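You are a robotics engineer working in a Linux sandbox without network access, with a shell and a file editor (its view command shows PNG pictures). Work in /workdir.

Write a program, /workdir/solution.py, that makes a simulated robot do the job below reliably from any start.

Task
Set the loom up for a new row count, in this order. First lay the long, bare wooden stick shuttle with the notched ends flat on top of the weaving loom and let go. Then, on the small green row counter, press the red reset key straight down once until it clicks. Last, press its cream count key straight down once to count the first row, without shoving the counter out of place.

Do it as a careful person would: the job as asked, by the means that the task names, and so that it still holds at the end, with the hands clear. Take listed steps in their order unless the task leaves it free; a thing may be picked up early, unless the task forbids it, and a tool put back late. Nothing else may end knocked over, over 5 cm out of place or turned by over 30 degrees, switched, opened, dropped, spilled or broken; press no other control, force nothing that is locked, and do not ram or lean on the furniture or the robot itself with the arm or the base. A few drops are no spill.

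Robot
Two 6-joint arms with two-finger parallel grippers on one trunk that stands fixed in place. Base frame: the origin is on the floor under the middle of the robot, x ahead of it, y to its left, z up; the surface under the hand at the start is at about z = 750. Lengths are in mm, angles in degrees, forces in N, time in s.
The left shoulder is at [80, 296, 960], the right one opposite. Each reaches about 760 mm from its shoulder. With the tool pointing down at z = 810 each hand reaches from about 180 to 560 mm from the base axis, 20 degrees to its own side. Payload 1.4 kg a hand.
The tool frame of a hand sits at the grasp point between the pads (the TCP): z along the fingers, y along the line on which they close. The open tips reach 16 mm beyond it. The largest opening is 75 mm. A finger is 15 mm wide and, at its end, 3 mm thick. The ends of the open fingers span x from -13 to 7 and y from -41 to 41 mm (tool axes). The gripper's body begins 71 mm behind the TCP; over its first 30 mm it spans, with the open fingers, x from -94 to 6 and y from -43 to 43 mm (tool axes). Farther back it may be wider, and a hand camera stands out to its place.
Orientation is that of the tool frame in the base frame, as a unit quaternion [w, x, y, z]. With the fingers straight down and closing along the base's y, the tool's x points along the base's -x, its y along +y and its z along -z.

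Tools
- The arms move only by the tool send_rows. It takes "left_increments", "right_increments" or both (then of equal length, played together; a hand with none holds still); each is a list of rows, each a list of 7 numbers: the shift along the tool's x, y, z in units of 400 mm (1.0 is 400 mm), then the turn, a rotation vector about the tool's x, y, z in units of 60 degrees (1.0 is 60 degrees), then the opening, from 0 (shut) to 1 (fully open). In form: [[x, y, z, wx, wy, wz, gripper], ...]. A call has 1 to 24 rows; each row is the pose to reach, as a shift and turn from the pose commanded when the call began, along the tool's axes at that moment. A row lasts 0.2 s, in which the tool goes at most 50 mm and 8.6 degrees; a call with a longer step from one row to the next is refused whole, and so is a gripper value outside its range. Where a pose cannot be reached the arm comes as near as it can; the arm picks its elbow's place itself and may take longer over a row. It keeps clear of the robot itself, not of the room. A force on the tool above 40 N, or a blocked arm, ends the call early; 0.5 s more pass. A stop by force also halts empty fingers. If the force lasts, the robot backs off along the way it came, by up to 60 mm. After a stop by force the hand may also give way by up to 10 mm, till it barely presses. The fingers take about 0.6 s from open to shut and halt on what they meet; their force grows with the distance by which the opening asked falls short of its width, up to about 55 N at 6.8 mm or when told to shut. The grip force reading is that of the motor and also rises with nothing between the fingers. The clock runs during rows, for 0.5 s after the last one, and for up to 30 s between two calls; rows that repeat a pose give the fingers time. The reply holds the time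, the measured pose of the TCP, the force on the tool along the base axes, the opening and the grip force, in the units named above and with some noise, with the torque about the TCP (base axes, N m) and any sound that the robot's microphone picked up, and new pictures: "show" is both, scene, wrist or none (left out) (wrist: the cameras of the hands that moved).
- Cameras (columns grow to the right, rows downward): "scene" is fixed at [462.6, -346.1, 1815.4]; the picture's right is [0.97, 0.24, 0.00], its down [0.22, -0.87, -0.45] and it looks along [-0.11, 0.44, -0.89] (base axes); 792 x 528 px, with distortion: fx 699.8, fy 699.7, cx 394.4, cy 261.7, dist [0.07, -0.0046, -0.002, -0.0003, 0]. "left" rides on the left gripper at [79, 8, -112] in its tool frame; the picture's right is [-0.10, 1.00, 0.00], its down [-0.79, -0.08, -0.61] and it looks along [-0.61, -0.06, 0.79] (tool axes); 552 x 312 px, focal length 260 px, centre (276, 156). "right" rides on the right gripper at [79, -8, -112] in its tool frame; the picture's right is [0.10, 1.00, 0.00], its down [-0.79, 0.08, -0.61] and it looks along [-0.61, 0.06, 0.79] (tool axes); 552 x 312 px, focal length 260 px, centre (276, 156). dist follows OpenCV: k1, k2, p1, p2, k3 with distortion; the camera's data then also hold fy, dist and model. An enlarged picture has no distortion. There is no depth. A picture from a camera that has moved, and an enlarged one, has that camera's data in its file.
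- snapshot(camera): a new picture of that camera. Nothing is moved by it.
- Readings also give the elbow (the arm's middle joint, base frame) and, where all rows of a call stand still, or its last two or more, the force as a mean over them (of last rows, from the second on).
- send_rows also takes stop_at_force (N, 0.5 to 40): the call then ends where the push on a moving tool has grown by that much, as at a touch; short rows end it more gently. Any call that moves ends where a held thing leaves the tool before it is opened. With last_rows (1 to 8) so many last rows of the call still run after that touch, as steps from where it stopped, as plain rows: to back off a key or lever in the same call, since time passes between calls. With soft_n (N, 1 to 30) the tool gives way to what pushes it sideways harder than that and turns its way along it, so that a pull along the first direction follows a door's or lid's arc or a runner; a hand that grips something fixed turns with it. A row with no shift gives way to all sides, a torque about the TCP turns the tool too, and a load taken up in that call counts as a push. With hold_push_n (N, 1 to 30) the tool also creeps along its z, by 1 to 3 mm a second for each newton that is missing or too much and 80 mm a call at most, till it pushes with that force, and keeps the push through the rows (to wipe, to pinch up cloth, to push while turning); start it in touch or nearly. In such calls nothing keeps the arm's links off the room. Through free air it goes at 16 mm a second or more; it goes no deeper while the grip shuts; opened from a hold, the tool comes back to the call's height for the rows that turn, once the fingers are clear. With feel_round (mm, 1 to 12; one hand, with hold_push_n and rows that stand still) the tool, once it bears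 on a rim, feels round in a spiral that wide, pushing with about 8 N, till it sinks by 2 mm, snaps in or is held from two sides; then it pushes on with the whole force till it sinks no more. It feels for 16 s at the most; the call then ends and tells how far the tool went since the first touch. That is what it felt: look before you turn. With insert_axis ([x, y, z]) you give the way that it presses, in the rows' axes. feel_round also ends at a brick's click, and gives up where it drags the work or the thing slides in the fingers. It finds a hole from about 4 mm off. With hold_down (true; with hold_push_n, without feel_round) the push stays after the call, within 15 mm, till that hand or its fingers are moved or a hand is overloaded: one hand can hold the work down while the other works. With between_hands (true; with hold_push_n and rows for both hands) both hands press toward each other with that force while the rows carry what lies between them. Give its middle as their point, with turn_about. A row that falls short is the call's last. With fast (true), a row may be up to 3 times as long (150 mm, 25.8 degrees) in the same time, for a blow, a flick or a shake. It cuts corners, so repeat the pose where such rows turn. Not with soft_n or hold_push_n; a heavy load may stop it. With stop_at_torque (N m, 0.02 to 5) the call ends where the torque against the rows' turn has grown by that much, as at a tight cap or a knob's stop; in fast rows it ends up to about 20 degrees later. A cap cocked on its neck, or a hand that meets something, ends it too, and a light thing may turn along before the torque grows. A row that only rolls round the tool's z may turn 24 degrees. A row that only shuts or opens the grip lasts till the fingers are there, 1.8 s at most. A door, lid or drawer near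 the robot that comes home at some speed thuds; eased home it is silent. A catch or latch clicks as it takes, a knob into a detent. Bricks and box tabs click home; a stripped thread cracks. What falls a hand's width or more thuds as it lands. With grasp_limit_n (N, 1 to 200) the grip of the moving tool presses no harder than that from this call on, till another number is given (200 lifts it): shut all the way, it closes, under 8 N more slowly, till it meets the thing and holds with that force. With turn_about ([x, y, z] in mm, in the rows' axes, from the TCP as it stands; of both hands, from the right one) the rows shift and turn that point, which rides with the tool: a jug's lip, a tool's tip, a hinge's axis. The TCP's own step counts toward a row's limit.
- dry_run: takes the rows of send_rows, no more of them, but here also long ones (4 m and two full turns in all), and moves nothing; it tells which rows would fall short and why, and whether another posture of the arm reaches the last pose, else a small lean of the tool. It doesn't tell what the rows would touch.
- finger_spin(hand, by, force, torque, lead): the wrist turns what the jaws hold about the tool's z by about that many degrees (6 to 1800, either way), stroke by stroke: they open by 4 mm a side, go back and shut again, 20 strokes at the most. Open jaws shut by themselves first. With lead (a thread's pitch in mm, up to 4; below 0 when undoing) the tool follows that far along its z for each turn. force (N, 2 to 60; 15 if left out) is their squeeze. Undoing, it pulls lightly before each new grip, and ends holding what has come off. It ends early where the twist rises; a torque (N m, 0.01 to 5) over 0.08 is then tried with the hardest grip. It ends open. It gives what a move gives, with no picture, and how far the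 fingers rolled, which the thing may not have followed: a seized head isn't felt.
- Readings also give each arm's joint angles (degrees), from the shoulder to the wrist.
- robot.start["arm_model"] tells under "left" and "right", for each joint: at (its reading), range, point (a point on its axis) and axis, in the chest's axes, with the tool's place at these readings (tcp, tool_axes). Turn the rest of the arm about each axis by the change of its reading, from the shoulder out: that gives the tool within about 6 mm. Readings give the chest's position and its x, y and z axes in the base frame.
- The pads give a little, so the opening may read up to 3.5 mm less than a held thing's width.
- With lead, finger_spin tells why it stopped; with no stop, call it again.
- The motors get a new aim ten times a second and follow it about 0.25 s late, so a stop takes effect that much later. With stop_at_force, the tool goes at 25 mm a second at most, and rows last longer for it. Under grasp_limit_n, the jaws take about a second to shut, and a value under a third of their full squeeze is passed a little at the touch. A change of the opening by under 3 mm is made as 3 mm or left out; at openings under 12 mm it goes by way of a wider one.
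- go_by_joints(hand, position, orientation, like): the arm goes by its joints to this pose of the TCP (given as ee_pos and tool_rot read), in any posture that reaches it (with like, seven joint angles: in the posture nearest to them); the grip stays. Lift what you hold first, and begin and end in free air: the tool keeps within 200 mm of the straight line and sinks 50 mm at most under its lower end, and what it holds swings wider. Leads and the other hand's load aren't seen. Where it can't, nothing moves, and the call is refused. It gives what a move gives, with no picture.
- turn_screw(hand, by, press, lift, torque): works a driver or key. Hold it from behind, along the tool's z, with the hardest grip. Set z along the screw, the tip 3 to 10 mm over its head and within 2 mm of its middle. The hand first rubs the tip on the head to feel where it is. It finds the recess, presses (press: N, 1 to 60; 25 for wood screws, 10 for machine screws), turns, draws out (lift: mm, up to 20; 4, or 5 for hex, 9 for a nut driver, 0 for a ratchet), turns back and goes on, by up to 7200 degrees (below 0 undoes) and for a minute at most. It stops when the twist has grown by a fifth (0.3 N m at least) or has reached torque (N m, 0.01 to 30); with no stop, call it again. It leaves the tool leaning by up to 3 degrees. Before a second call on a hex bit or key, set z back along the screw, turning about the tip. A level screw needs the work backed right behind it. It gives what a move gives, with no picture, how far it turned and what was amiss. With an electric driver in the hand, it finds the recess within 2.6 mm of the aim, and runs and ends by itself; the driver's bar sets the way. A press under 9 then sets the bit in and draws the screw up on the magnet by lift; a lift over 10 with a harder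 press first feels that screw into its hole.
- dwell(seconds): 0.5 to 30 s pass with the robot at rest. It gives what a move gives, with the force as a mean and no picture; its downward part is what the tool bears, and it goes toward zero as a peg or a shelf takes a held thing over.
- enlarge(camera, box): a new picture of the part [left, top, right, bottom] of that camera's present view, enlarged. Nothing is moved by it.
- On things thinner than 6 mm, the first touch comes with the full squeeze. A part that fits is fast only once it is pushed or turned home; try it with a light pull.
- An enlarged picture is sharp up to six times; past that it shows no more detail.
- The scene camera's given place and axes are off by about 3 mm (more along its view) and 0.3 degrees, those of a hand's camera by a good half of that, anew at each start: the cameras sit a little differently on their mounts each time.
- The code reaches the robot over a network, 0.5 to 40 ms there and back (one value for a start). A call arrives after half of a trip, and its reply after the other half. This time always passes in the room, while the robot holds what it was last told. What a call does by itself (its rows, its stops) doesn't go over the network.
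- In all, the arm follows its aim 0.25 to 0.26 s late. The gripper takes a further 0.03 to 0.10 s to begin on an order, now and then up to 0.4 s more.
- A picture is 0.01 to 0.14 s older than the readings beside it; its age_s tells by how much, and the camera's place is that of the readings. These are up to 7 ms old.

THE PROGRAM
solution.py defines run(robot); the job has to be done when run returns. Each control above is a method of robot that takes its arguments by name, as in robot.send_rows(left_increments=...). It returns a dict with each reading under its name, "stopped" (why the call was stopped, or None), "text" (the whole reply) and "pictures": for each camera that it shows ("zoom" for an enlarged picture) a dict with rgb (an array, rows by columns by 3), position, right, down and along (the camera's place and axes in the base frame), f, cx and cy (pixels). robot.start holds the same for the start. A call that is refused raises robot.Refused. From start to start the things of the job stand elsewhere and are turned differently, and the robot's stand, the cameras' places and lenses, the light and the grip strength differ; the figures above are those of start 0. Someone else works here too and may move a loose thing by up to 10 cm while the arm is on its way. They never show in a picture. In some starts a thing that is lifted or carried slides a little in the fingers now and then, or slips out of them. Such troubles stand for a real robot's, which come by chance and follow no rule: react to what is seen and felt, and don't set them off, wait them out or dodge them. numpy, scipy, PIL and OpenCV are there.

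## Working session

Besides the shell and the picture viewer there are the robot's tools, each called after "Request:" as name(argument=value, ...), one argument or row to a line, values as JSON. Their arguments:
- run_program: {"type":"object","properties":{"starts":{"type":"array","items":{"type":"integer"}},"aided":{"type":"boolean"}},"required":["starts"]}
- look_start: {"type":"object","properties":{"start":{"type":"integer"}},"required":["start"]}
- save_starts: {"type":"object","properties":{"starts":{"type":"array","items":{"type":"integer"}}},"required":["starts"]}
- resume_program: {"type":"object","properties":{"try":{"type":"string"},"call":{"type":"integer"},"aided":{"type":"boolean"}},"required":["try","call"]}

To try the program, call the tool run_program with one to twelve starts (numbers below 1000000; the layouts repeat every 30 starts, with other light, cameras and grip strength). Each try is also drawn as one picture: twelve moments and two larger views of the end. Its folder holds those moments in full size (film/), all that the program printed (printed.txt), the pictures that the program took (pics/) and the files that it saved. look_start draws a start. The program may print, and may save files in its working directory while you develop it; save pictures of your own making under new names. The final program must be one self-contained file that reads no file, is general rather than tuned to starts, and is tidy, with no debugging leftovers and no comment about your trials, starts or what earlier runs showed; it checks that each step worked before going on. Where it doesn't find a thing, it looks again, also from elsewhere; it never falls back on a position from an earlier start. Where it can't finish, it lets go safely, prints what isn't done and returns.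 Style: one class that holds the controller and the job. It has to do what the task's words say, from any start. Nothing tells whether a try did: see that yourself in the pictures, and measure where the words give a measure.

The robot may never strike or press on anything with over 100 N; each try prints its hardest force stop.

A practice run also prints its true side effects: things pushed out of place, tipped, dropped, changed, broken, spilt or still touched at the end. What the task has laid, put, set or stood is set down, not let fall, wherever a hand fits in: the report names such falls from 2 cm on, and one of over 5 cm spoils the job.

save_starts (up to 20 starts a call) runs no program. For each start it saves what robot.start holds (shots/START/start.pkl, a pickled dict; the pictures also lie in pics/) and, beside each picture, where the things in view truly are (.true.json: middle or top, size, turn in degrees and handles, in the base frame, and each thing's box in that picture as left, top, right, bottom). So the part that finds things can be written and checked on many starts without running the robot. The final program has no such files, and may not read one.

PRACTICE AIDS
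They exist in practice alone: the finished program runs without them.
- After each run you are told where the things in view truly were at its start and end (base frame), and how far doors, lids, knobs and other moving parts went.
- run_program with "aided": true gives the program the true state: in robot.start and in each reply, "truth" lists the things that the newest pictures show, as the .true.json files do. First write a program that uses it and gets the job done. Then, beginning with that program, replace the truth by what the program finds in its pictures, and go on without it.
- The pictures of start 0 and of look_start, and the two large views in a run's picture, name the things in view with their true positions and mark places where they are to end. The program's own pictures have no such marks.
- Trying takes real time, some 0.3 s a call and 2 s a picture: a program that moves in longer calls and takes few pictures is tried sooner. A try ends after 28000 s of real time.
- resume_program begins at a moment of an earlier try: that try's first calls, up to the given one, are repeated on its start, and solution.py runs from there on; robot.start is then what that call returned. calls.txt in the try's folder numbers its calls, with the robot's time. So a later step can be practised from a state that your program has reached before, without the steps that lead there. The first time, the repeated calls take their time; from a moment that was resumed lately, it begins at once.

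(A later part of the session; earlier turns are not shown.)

Request:
resume_program(
  try="025_start112",
  call=41,
)

```text
start 112: the program ran to its end; ended at 97 s after 0 calls; force stops 0; side effects: none; picture: runs/028_start112/film.png
truly, at the start (base frame, mm): long stick shuttle middle [636.0, -55.0, 753.0], turned -3.0 degrees; weaving loom middle [544.0, 244.0, 763.0], turned -14.0 degrees; row counter reset key middle [351.0, -60.0, 771.0], slid to -0.0 (shut 0.0, open 2.0); row counter count key middle [351.0, -94.0, 771.0], slid to -0.0 (shut 0.0, open 2.0); row counter middle [340.0, -80.0, 759.0], turned 90.0 degrees; small shuttle with yellow yarn middle [380.0, -250.0, 755.0], turned -178.0 degrees; cloth beam wing nut middle [286.0, 129.0, 764.0], turned to 0.0 degrees (shut 0.0, open 180.0); yellow weft yarn middle [377.0, 146.0, 768.0]; yellow weft yarn middle [380.0, 145.0, 768.0]; small shuttle with white yarn middle [392.0, -302.0, 755.0], turned -174.0 degrees; yellow weft yarn middle [403.0, 149.0, 766.0]; yellow weft yarn middle [402.0, 150.0, 766.0]; yellow weft yarn middle [388.0, 165.0, 758.0]; yellow weft yarn middle [391.0, 161.0, 759.0]; copper weaving needle middle [376.0, 55.0, 753.0], turned -87.0 degrees; long silver weaving needle middle [560.0, -175.0, 752.0], turned 90.0 degrees
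truly, at the end (base frame, mm): long stick shuttle middle [676.0, -35.0, 753.0], turned -2.0 degrees; weaving loom middle [544.0, 244.0, 763.0], turned -14.0 degrees; row counter reset key middle [351.0, -60.0, 771.0], slid to -0.0 (shut 0.0, open 2.0); row counter count key middle [351.0, -94.0, 771.0], slid to -0.0 (shut 0.0, open 2.0); warp beam wing nut middle [724.0, 19.0, 764.0], turned to 0.0 degrees (shut 0.0, open 180.0); long silver weaving needle middle [560.0, -175.0, 752.0], turned 90.0 degrees; copper weaving needle middle [463.0, 57.0, 752.0], turned 6.0 degrees; warp thread middle [600.0, 162.0, 773.0]; warp thread middle [602.0, 167.0, 773.0]; warp thread middle [603.0, 173.0, 773.0]; white weft yarn middle [435.0, 104.0, 757.0]; white weft yarn middle [433.0, 104.0, 757.0]; warp thread middle [605.0, 177.0, 773.0]; warp thread middle [607.0, 183.0, 773.0]; warp thread middle [608.0, 187.0, 773.0]; warp thread middle [610.0, 193.0, 773.0]
truly, parts that move: row counter reset key slides from 0 (shut) to 2 (open) mm: -0 at the start, -0 to -0 on the way, -0 at the end; row counter count key slides from 0 (shut) to 2 (open) mm: -0 at the start, -0 to -0 on the way, -0 at the end; cloth beam wing nut turns from 0 (shut) to 180 (open) degrees: 0 at the start, 0 to 0 on the way, 0 at the end; kitchen scale tare button slides from 0 (shut) to 2 (open) mm: -0 at the start, -0 to -0 on the way, -0 at the end; warp beam wing nut turns from 0 (shut) to 180 (open) degrees: 0 at the start, 0 to 0 on the way, 0 at the end
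{'stopped': 'stopped in row 6 (right hand): the held thing left the tool; the commanded pose is now the measured one', 'time_s': 97.0, 'left_ee_pos': [230.4, 538.4, 961.6], 'left_grip_width': 75.0, 'right_ee_pos': [584.4, -24.4, 825.8], 'right_grip_width': 0.0}
```

```bash
cd /workdir && cat solution.py | head -20 && cp dev/final_025.py solution.py && md5sum solution.py dev/job.py dev/final_025.py && python3 -m py_compile solution.py && wc -l solution.py && grep -n "open(\|truth\|pickle\|imwrite\|\.save" solution.py
```

```text
def run(robot):
    s = robot.start
    print({k: v for k, v in s.items() if k.endswith(('ee_pos', 'grip_width')) or k in ('stopped', 'time_s', 'heard')})
bf7ac4273c256cd77ad0e1c11bea55eb  solution.py
bf7ac4273c256cd77ad0e1c11bea55eb  dev/job.py
bf7ac4273c256cd77ad0e1c11bea55eb  dev/final_025.py
1039 solution.py
```

```bash
cd /workdir && sed -n 1,520p dev/final_025.py
```

```text
"""Lay the stick shuttle on the loom, reset the row counter and count the first row.

Lengths are in mm and angles in degrees. A pose is a pair (position, rotation matrix). Things are
placed in the base frame as the scene camera sees it. The motors' readings are off from that frame,
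so each hand is tied to it by matching the table's wood grain in its own camera.
"""
import itertools

import cv2
import numpy as np
from scipy import ndimage, optimize
from scipy.spatial.transform import Rotation

STEPS = ["laying the shuttle on the loom", "resetting the counter", "counting the first row"]

UP = np.array([0.0, 0.0, 1.0])
TABLE_Z = 750.0
WORK_AREA = (120, 920, -520, 620)  # x from, x to, y from, y to

# The shuttle, about the middle of its top face, x along it.
SHUTTLE_THICK = 7.0
SHUTTLE_WIDTH = 28.0
SHUTTLE_HALF = 123.0
SHUTTLE_END = [(118, -14), (123, -8), (108, 0), (123, 8), (118, 14)]

# The loom, about its middle, x along the warp. Parts are (x, y, length in x, length in y, height).
FRAME_Z = TABLE_Z + 24.0
WARP_Z = TABLE_Z + 21.5
LOOM_HALF = (250.0, 168.0)
LOOM_BARS = [(0, 160, 496, 16, 24), (0, -160, 496, 16, 24), (226, 0, 30, 320, 21),
             (-226, 0, 30, 320, 21), (127, 0, 30, 376, 43), (170, 0, 15, 320, 19),
             (-164, 0, 15, 320, 19)]
WARP = (0, 16, 452, 163, 21.5)
BARE_WARP = (-35.0, 95.0, -65.0, 98.0)  # x from, x to, y from, y to
OVERHANGS = [(127, -178, 0), (127, 178, 0), (228, -182, 0), (-224, -182, 0)]  # heddle ends, wing nuts
WAY_IN = (-20.0, -240.0)  # a spot beside the loom from which the way onto it misses the loose heddle

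# The row counter, about the middle of its top face. Keys are (x, y, radius).
COUNTER_Z = TABLE_Z + 17.0
KEYS = {"reset": (11.0, 20.0, 6.0), "count": (11.0, -14.0, 9.5)}
KEY_HEIGHT = 5.5
DISPLAY = (-20.0, -6.0, -20.0, 20.0)  # x from, x to, y from, y to

# The robot.
JOINTS = [0, 1, 3, 4, 5, 6]
MAX_OPENING = 75.0
TIP = np.array([0.0, 0.0, 16.0])  # middle of the fingers' end face, tool frame
TIP_EDGE = np.array([5.5, 0.0, 16.0])  # its edge on the camera's side
CAMERA = np.array([79.0, 0.0, -112.0])
TRUNK_X = 185.0  # a hand's camera has to stay ahead of this
PARK = {"left": ((230, 540, 960), 30), "right": ((230, -540, 960), -30)}
LOOKOUTS = [("left", (380, 60, 980), -15), ("right", (330, -120, 980), 15), ("left", (400, 300, 990), 0)]
# Ways to take the shuttle, the best first: the hand, the least bend of its elbow, the grip's
# greatest offset from the shuttle's middle and its greatest pitch.
REACHES = [("left", 50, 64, 30), ("right", 46, 64, 30), ("left", 34, 80, 30), ("right", 34, 80, 30),
           ("right", 30, 96, 30), ("right", 20, 96, 40), ("left", 20, 96, 40)]
CARRY_Z = TABLE_Z + 72.0  # of the shuttle's underside


class LoomJob:
    """The robot's controller and the job."""

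    def __init__(self, robot):
        self.robot = robot
        self.now = robot.start
        self.rng = np.random.default_rng(0)
        self.opening = {hand: min(self.now[hand + "_grip_width"], MAX_OPENING) for hand in PARK}
        self.fixes = {hand: [] for hand in PARK}
        self.latest = {}
        self.grain_map = self.bare_map = self.loom = None
        self.held = None  # the shuttle's pose in the tool frame
        self.clicks = 0
        self.steps_done = 0

    # ---------------------------------------------------------------- geometry

    @staticmethod
    def turn(vector):
        return Rotation.from_rotvec(vector, degrees=True).as_matrix()

    @staticmethod
    def turn_of(matrix):
        return Rotation.from_matrix(matrix).as_rotvec(degrees=True)

    @staticmethod
    def heading(rot):
        return np.degrees(np.arctan2(rot[1, 0], rot[0, 0]))

    @staticmethod
    def chain(first, second):
        return first[0] + first[1] @ second[0], first[1] @ second[1]

    @staticmethod
    def undo(pose):
        return -pose[1].T @ pose[0], pose[1].T

    @staticmethod
    def raised(pose, height):
        return pose[0] + height * UP, pose[1]

    def level(self, position, yaw):
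        return np.array(position, float), self.turn(yaw * UP)

    def tool_down(self, yaw, pitch=0.0):
        """Fingers down, the camera looking toward yaw, the tips swung that way by pitch."""
        return self.turn(yaw * UP) @ self.turn([0, -pitch, 0]) @ np.diag([-1.0, 1.0, -1.0])

    def search(self, score, spread, start=None, rounds=14, tries=400):
        """Cross-entropy search. score(samples, stage) goes from coarse (0) to fine (1)."""
        mean = np.zeros(len(spread)) if start is None else start
        cov = np.diag(np.square(spread, dtype=float))
        for i in range(rounds):
            samples = self.rng.multivariate_normal(mean, cov, tries * (3 if i < 3 else 1))
            best = samples[np.argsort(-score(samples, i / (rounds - 1)))[:30]]
            cov = 0.3 * cov + 0.7 * (best - mean).T @ (best - mean) / len(best)
            mean = best.mean(0)
        return mean

    # ---------------------------------------------------------------- pictures

    @staticmethod
    def project(cam, points):
        """Array indices (column, row) of points in a camera's picture."""
        d = np.asarray(points, float) - cam["position"]
        depth = np.maximum(d @ cam["along"], 1e-3)
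        x, y = d @ cam["right"] / depth, d @ cam["down"] / depth
        if cam.get("dist") is not None:
            k1, k2, p1, p2, k3 = cam["dist"]
            r2 = np.minimum(x * x + y * y, 2.0)
            gain = 1 + k1 * r2 + k2 * r2 ** 2 + k3 * r2 ** 3
            x, y = (x * gain + 2 * p1 * x * y + p2 * (r2 + 2 * x * x),
                    y * gain + p1 * (r2 + 2 * y * y) + 2 * p2 * x * y)
        pixels = np.stack([cam["cx"] + cam["f"] * x, cam["cy"] + cam.get("fy", cam["f"]) * y], -1)
        return np.clip(pixels - 0.5, -1e4, 1e4)

    @staticmethod
    def grid(area, z, step=1.0):
        x, y = np.meshgrid(np.arange(area[0], area[1], step), np.arange(area[2], area[3], step),
                           indexing="ij")
        return np.dstack([x, y, np.full_like(x, z)])

    def rectify(self, cam, points):
        """The picture's colours at a grid of points, and which of the points are in view."""
        pixels = self.project(cam, points).astype(np.float32)
        rows, columns = cam["rgb"].shape[:2]
        seen = ((pixels >= 1) & (pixels <= [columns - 2, rows - 2])).all(-1)
        rgb = cv2.remap(cam["rgb"], pixels[..., 0], pixels[..., 1], cv2.INTER_CUBIC)
        return rgb.astype(np.float32), seen

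    @staticmethod
    def blur(image, sigma):
        return cv2.GaussianBlur(image.astype(np.float32), (0, 0), sigma)

    @staticmethod
    def paleness(rgb):
        """High on pale wood and white yarn, low on the orange table and on dark things."""
        rgb = rgb.astype(np.float32)
        low, high = rgb.min(-1), rgb.max(-1)
        return low / (high + 10) * np.clip((high - 50) / 110, 0, 1)

    def is_table(self, rgb):
        """Where a rectified picture shows bare table, also under a sheen."""
        r, g, b = np.moveaxis(self.blur(rgb, 0.8) + 4, -1, 0)
        usual = cv2.medianBlur(np.uint8(np.clip(b / r, 0, 1) * 255), 75) / 255
        return (r > 50) & (b / r < np.clip(usual + 0.17, 0.55, 0.8)) & (0.3 * r < g) & (g < 0.88 * r)

    def grain(self, rgb, valid):
        """The table's wood grain at even contrast, and the mask where it shows."""
        mask = ndimage.binary_erosion(valid & self.is_table(rgb), iterations=3).astype(np.float32)

        def smooth(image, sigma):
            return self.blur(image * mask, sigma) / (self.blur(mask, sigma) + 1e-4)

        level = np.log(rgb[..., 1] + 10)
        detail = smooth(level, 1) - smooth(level, 5)
        return detail / np.sqrt(smooth(detail ** 2, 8) + 0.004 ** 2) * mask, mask

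    # ---------------------------------------------------------------- finding things

    @staticmethod
    def polygon(corners, counts):
        """Points along an anticlockwise polygon's sides and their outward normals."""
        corners = np.array([(x, y, 0.0) for x, y in corners])
        points, normals = [], []
        for a, b, count in zip(corners, np.roll(corners, -1, 0), counts):
            points += [a + (i + 0.5) / count * (b - a) for i in range(count)]
            normals += [np.cross(b - a, UP) / np.linalg.norm(b - a)] * count
        return np.array(points), np.array(normals)

    def fit_outline(self, cam, light, outline, pose, spread, reaches, pivot=(0, 0, 0)):
        """Fit an outline that is lighter inside than outside to a picture, starting from pose.

        spread says how far it may shift along its own axes and turn about them at pivot. Gives the
        pose and which of the outline's points lie on an edge.
        """
        spread = np.array(spread, float)
        fine = max(reaches[1], 0.8 * np.linalg.norm(pose[0] - cam["position"]) / cam["f"])

        def poses(samples):
            turns = self.turn(samples[:, 3:])
            return pose[0] + (samples[:, :3] + pivot - turns @ pivot) @ pose[1].T, pose[1] @ turns

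        def edges(samples, reach):
            middles, rots = poses(samples)
            sides = []
            for offset in (-reach, reach):
                points = (outline[0] + offset * outline[1]) @ rots.transpose(0, 2, 1)
                pixels = self.project(cam, points + middles[:, None])
                sides.append(ndimage.map_coordinates(light, [pixels[..., 1], pixels[..., 0]],
                                                     order=1, cval=np.nan))
            return np.clip(np.nan_to_num(sides[0] - sides[1]), -0.1, 0.4) * (sides[0] > 0.42)

        def score(samples, stage):
            reach = np.interp(stage, [0, 0.6], [reaches[0], fine])
            return edges(samples, reach).mean(1) - 0.0015 * np.square(samples / spread).sum(1)

        best = self.search(score, spread, rounds=18)[None]
        middles, rots = poses(best)
        return (middles[0], rots[0]), edges(best, 1.7 * fine)[0] > 0.08

    def fit_shuttle(self, cam, pose, spread, pivot=(0, 0, 0)):
        """The shuttle's pose near a guess, and how much of its sides and of its ends shows."""
        outline = self.polygon([(x * s, y * s) for s in (1, -1) for x, y in SHUTTLE_END],
                               [2, 4, 4, 2, 30] * 2)
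        thread = int(np.clip(1.6 * cam["f"] / np.linalg.norm(pose[0] - cam["position"]), 0, 3))
        pale = self.blur(ndimage.grey_opening(self.paleness(cam["rgb"]), 2 * thread + 1), 0.7)
        pose, shows = self.fit_outline(cam, pale, outline, pose, spread, (6.0, 1.5), pivot)
        at_end = np.abs(outline[1][:, 0]) > 0.1
        return pose, shows[~at_end].mean(), shows[at_end].mean()

    def fit_counter(self, cam, pose, spread):
        """The counter's pose near a guess, from its keys and display; None if they don't show."""
        x0, x1, y0, y1 = DISPLAY
        parts = [self.polygon([(x0, y0), (x1, y0), (x1, y1), (x0, y1)], [4, 10, 4, 10])]
        angles = np.radians(np.arange(0, 360, 12))
        normals = np.stack([np.cos(angles), np.sin(angles), 0 * angles], 1)
        for x, y, radius in KEYS.values():
            away = normals @ (pose[1].T @ (pose[0] - cam["position"]) + [x, y, 0]) > 0
            heights = np.where(away, KEY_HEIGHT - 1, 0.5)
            parts.append(([x, y, 0] + radius * normals + heights[:, None] * UP, normals))
        outline = [np.vstack(column) for column in zip(*parts)]
        red = self.blur(cam["rgb"][..., 0], 0.8)
        column, row = self.project(cam, pose[0] + pose[1] @ [*KEYS["count"][:2], 0])
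        white = ndimage.map_coordinates(ndimage.maximum_filter(red, 41), [[row], [column]], order=0)
        pose, shows = self.fit_outline(cam, red / max(white[0], 60), outline, pose, spread, (3.0, 0.7))
        shares = [part.mean() for part in np.split(shows, [len(parts[0][0]), -len(angles)])]
        return pose if min(shares) > 0.5 and np.mean(shares) > 0.7 else None

    def match_turned(self, image, draw, size, yaws, step):
        """Best places (score, x, y, yaw) of a drawn template in a map, one for each yaw."""
        half = int(size / step)
        padded = cv2.copyMakeBorder(image, half, half, half, half, cv2.BORDER_CONSTANT, value=0)
        local = self.grid((-half * step, half * step + 1, -half * step, half * step + 1), 0, step)
        found = []
        for yaw in yaws:
            x, y, _ = np.moveaxis(local @ self.turn(yaw * UP), -1, 0)
            response = draw(x, y, lambda mask: cv2.matchTemplate(
                padded, (mask / mask.sum()).astype(np.float32), cv2.TM_CCORR))
            for _ in range(2):
                i, j = np.unravel_index(response.argmax(), response.shape)
                found.append((response[i, j], WORK_AREA[0] + i * step, WORK_AREA[2] + j * step, yaw))
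                response[max(i - half // 3, 0):i + half // 3, max(j - half // 3, 0):j + half // 3] = -1
        return sorted(found, reverse=True)

    @staticmethod
    def heights(parts, x, y, margin=0.0):
        """How high these parts of the loom, widened by margin, stand at points in its axes."""
        return np.max([top * ((np.abs(x - px) < lx / 2 + margin) & (np.abs(y - py) < ly / 2 + margin))
                       for px, py, lx, ly, top in parts], 0)

    def find_loom(self, cam):
        """The loom's pose, from the pattern of its pale bars."""
        def bars(x, y, margin):
            return self.heights(LOOM_BARS, x, y, margin) > 0

        def draw(x, y, mean_under):
            return mean_under(bars(x, y, 0)) - mean_under(bars(x, y, 20) & ~bars(x, y, 6))

        rgb, seen = self.rectify(cam, self.grid(WORK_AREA, FRAME_Z, 2.0))
        pale = self.paleness(rgb) * seen
        coarse = cv2.resize(pale, None, fx=0.5, fy=0.5, interpolation=cv2.INTER_AREA)
        _, x, y, yaw = self.match_turned(coarse, draw, 330, range(-180, 180, 3), 4.0)[0]
        local = self.grid((-275, 275, -215, 215), 0, 5.0).reshape(-1, 3)
        inside = local[bars(*local.T[:2], 0)][::3]
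        beside = local[bars(*local.T[:2], 14) & ~bars(*local.T[:2], 3)][::3]

        def score(samples, _stage):
            rots = self.turn((yaw + samples[:, 2:]) * UP).transpose(0, 2, 1)
            origin = samples[:, None, :2] + [x - WORK_AREA[0], y - WORK_AREA[2]]
            means = [ndimage.map_coordinates(
                pale, np.moveaxis((points @ rots)[..., :2] + origin, -1, 0) / 2, order=1).mean(1)
                for points in (inside, beside)]
            return means[0] - means[1]

        best = self.search(score, [4, 4, 1.5], rounds=6, tries=120)
        if score(best[None], 1)[0] < 0.12:
            return None
        return self.level([x + best[0], y + best[1], WARP_Z], yaw + best[2])

    def on_loom(self, point, margin=0.0):
        local = self.loom[1].T @ (point - self.loom[0])
        return bool((np.abs(local[:2]) < np.add(LOOM_HALF, margin)).all())

    def lies_free(self, shuttle, margin=-6.0):
        """Whether no part of the shuttle is over the loom or within margin of it."""
        return not any(self.on_loom(shuttle[0] + x * shuttle[1][:, 0], margin)
                       for x in np.linspace(-SHUTTLE_HALF, SHUTTLE_HALF, 5))

    def at_rest(self, cam, shuttle):
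        """How a shuttle rests on table and loom that a camera sees where this one is."""
        if self.lies_free(shuttle):
            return shuttle
        face = self.grid((-120, 121, -12, 13), 0, 4.0).reshape(-1, 3)
        ray = shuttle[0] - cam["position"]
        middle, rot = self.level(shuttle[0], self.heading(shuttle[1]))
        for _ in range(3):
            x, y, _ = ((face @ rot.T + middle - self.loom[0]) @ self.loom[1]).T
            floor = self.heights(LOOM_BARS + [WARP], x, y)
            *slopes, height = optimize.linprog(UP, -face - UP, -floor, bounds=(None, None)).x
            middle = middle + ray * (TABLE_Z + height + SHUTTLE_THICK - middle[2]) / ray[2]
        return middle, rot @ self.turn(np.degrees(np.arctan([slopes[1], -slopes[0], 0])))

    def shuttle_candidates(self, cam):
        """Poses and scores of the pale strips of the shuttle's size, the likeliest first."""
        def draw(x, y, mean_under):
            along = np.abs(x) < 105
            sides = [mean_under(along & (np.abs(y - s * 23) < 5)) for s in (1, -1)]
            ends = [mean_under((np.abs(x - s * 134) < 7) & (np.abs(y) < 12)) for s in (1, -1)]
            strip = np.min([mean_under((np.abs(x - s) < 35) & (np.abs(y) < 10))
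                            for s in (-70, 0, 70)], 0)
            return np.minimum(strip - np.max(sides + ends, 0), 0.3) + 0.2 * (
                strip - np.mean(sides + ends, 0))

        top = TABLE_Z + SHUTTLE_THICK
        rgb, seen = self.rectify(cam, self.grid(WORK_AREA, top, 2.5))
        kept = []
        for _, x, y, yaw in self.match_turned(self.paleness(rgb) * seen, draw, 150,
                                              range(-90, 90, 3), 2.5):
            if len(kept) < 8 and all(np.hypot(x - p[0], y - p[1]) > 35 for p, _ in kept):
                kept.append(self.level([x, y, top], yaw))
        fits = [self.fit_shuttle(cam, self.at_rest(cam, pose), [6, 3, 0.2, 0.2, 0.2, 2])
                for pose in kept]
        return sorted(fits, key=lambda fit: -fit[1] - fit[2])

    def find_counter(self, cam, area):
        """The counter's pose: a red disc in a green ring, with the cream key and display by it."""
        points = self.grid(area, COUNTER_Z + 3)
        rgb, seen = self.rectify(cam, points)
        r, g, _ = np.moveaxis(self.blur(rgb, 0.7), -1, 0)
        redness = (r - g) / (r + g + 10) * seen
        distance = np.hypot(*np.mgrid[-12:13, -12:13])
        disc, ring = distance < 5, (distance > 8) & (distance < 12)
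        response = (cv2.filter2D(np.clip(redness / 0.2, 0, 1), -1, disc / disc.sum())
                    * cv2.filter2D(np.clip(-redness / 0.06, 0, 1), -1, ring / ring.sum()))
        face = self.grid((-22, 22, -32, 32), 0, 2.0).reshape(-1, 3)
        x, y, radius = KEYS["count"]
        light = np.hypot(face[:, 0] - x, face[:, 1] - y) < radius
        light |= (face[:, 0] > DISPLAY[0]) & (face[:, 0] < DISPLAY[1]) & (abs(face[:, 1]) < DISPLAY[3])
        reset = np.array([*KEYS["reset"][:2], 0])
        rots = self.turn(np.arange(0, 360, 4)[:, None] * UP)
        whiteness = rgb.min(-1)
        for _ in range(3):
            i, j = np.unravel_index(response.argmax(), response.shape)
            if response[i, j] < 0.15:
                break
            response[max(i - 12, 0):i + 12, max(j - 12, 0):j + 12] = 0
            cells = ((face - reset) @ rots.transpose(0, 2, 1))[..., :2] + [i, j]
            values = ndimage.map_coordinates(whiteness, np.moveaxis(cells, -1, 0), order=1)
            rot = rots[np.argmax(values[:, light].mean(1) - values[:, ~light].mean(1))]
            pose = self.fit_counter(cam, (points[i, j] - 3 * UP - rot @ reset, rot),
                                    [2, 2, 0.3, 0.2, 0.2, 4])
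            if pose is not None:
                return pose
        return None

    def read_display(self, cam, counter):
        """The counter's three digits, each as 0, 1 or ?, or None where they can't be made out."""
        x0, x1, y0, y1 = DISPLAY
        step = 0.125
        points = self.grid((x0 - 1, x1 + 1, y0 + 3, y1 - 3), 0, step) @ counter[1].T + counter[0]
        rgb, seen = self.rectify(cam, points)
        light = self.blur(rgb[..., 1], 1)
        labels, _ = ndimage.label(light < 0.62 * ndimage.maximum_filter(light, (1, 61)))
        digits = []
        for label, (rows, columns) in enumerate(ndimage.find_objects(labels), 1):
            mark = labels[rows, columns] == label
            height, width = np.array(mark.shape) * step
            if 7 < height < 13.5 and width < 10:
                hole = ndimage.binary_fill_holes(mark) & ~mark
                ring = hole[:, mark.shape[1] // 2].mean() > 0.55 and hole[len(hole) // 2].any()
                stem = (not hole.any() and mark.mean(0).max() > 0.9
                        and np.median(mark.sum(1)) * step < 3.2)
                digits.append((columns.start, "0" if ring else "1" if stem else "?"))
        return "".join(d for _, d in sorted(digits)) if seen.all() and len(digits) == 3 else None

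    # ---------------------------------------------------------------- kinematics

    def forward(self, hand, joints):
        """The TCP's pose at these joint angles and its Jacobian (mm and degrees per degree)."""
        model = self.robot.start["arm_model"][hand]
        rot = np.array(self.robot.start["chest axes"]).T
        shift = np.array(self.robot.start["chest position"])
        axes, points = [], []
        for angle, i in zip(joints, JOINTS):
            axis, point = np.array(model["axis"][i]), np.array(model["point"][i])
            axes.append(rot @ axis)
            points.append(rot @ point + shift)
            rot = rot @ cv2.Rodrigues(axis * np.radians(angle - model["at"][i]))[0]
            shift = points[-1] - rot @ point
        pos, axes = rot @ model["tcp"] + shift, np.array(axes)
        jacobian = np.vstack([np.radians(np.cross(axes, pos - np.array(points))).T, axes.T])
        return (pos, rot @ np.array(model["tool_axes"]).T), jacobian

    def inverse(self, hand, pose, margin=3.0):
        """Joint angles that reach a pose at least margin from their ends, or None."""
        limits = np.array(self.robot.start["arm_model"][hand]["range"])[JOINTS]
        joints = np.array([0.0, 40.0, 80.0, 50.0, 90.0, 0.0])
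        weights = np.array([1, 1, 1, 3, 3, 3.0])
        for _ in range(30):
            (pos, rot), jacobian = self.forward(hand, joints)
            miss = weights * np.r_[pose[0] - pos, self.turn_of(pose[1] @ rot.T)]
            if np.linalg.norm(miss) < 0.3:
                return joints
            jacobian = jacobian * weights[:, None]
            step = np.linalg.solve(jacobian.T @ jacobian + 0.01 * np.eye(6), jacobian.T @ miss)
            step *= min(1, 25 / np.abs(step).max())
            joints = np.clip(joints + step, limits[:, 0] + margin, limits[:, 1] - margin)
        return None

    def bend(self, hand, pose):
        """How far the elbow is bent at a pose, 0 if out of reach. A stretched arm moves in jerks."""
        joints = self.inverse(hand, pose) if self.clears_trunk(pose) else None
        return 0.0 if joints is None else joints[2]

    @staticmethod
    def clears_trunk(pose):
        return (pose[0] + pose[1] @ CAMERA)[0] > TRUNK_X

    def joints(self, hand):
        return np.array(self.now[hand + "_joint angles"])[JOINTS]

    def read_pose(self, hand):
        w, x, y, z = self.now[hand + "_tool_rot"]
        return np.array(self.now[hand + "_ee_pos"]), Rotation.from_quat([x, y, z, w]).as_matrix()

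    # ---------------------------------------------------------------- where a hand truly is

    def error_basis(self, hand, joints):
        """How joint offsets, the scene camera's error and flex at the wrist shift and turn a hand."""
        (pos, rot), jacobian = self.forward(hand, joints)
        lever = np.radians(np.cross(np.eye(3), pos - self.robot.start["pictures"]["scene"]["position"]))
        zero = np.zeros((3, 3))
        others = np.block([[np.eye(3), lever.T, zero], [zero, np.eye(3), rot]])
        return np.hstack([jacobian, others]) * ([1.2] * 6 + [5] * 3 + [0.3] * 3 + [1.5] * 3)

    def error_at(self, hand, joints):
        """The shift and turn from a read to a true pose, from the fixes in postures like this."""
        rows, values = [np.eye(15)], [np.zeros(15)]
        for at, error in self.fixes[hand]:
            weights = np.array([1, 0.6, 1, 4, 4, 4]) / np.hypot(1, np.linalg.norm(at - joints) / 30)
            rows.append(self.error_basis(hand, at) * weights[:, None])
            values.append(error * weights)
        causes = np.linalg.lstsq(np.vstack(rows), np.concatenate(values), rcond=None)[0]
        return self.error_basis(hand, joints) @ causes

    def true_pose(self, hand):
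        pos, rot = self.read_pose(hand)
        error = self.error_at(hand, self.joints(hand))
        return pos + error[:3], self.turn(error[3:]) @ rot

    def as_read(self, hand, pose):
        """What the motors will read when the hand is truly at pose."""
        joints = self.inverse(hand, pose, 0)
        error = self.error_at(hand, self.joints(hand) if joints is None else joints)
        return pose[0] - error[:3], self.turn(-error[3:]) @ pose[1]

    def corrected(self, hand, cam, error=None):
        """A picture from this hand's camera with the camera's true place."""
        if hand == "scene":
            return cam
        if error is None:
            error = self.error_at(hand, self.joints(hand))
        tcp, rot = self.read_pose(hand)[0], self.turn(error[3:])
        return {**cam, "position": rot @ (cam["position"] - tcp) + tcp + error[:3],
                **{axis: rot @ cam[axis] for axis in ("right", "down", "along")}}

    def match_grain(self, hand, cam, error, spread, reach):
        """Refine a hand's error so that the grain it sees lies on the map's. Gives it and its fit."""
        view = self.corrected(hand, cam, error)
        points = self.grid(WORK_AREA, TABLE_Z)
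        near = np.square(points - view["position"]).sum(-1) < (
            2.8 * view["f"] * (view["position"][2] - TABLE_Z))
        if not near.any():
            return error, 0.0
        window = ndimage.find_objects(np.uint8(near))[0]
        points, (known, known_mask) = points[window], (layer[window] for layer in self.grain_map)
        rgb, seen = self.rectify(view, points)
        grain, mask = self.grain(rgb, seen & near[window])
        scores, middles, half = [], [], 16
        edge = half + reach
        for i, j in itertools.product(*(range(edge, n - edge, 22) for n in mask.shape)):
            patch = np.s_[i - half:i + half + 1, j - half:j + half + 1]
            if mask[patch].mean() > 0.5 and known_mask[patch].mean() > 0.4:
                scores.append(cv2.matchTemplate(known[i - edge:i + edge + 1, j - edge:j + edge + 1],
                                                grain[patch], cv2.TM_CCORR) / grain[patch].size)
                middles.append(points[i, j])
        if len(scores) < 25:
            return error, 0.0
        scores, middles = np.array(scores), np.array(middles)
        widened = {width: ndimage.maximum_filter(scores, (1, width, width)) for width in (1, 3, 5, 7)}
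        tcp = self.read_pose(hand)[0]
        rays = (middles - view["position"]) @ self.turn(error[3:])

        def score(samples, stage):
            rots = self.turn(samples[:, 3:])
            origins = rots @ (cam["position"] - tcp) + tcp + samples[:, :3]
            ways = rays @ rots.transpose(0, 2, 1)
            lengths = (TABLE_Z - origins[:, 2:]) / ways[..., 2]
            shifts = origins[:, None] + ways * lengths[..., None] - middles + reach
            width = 1 + 2 * int(np.clip(reach / 6 - 8 * stage, 0, 3))
```

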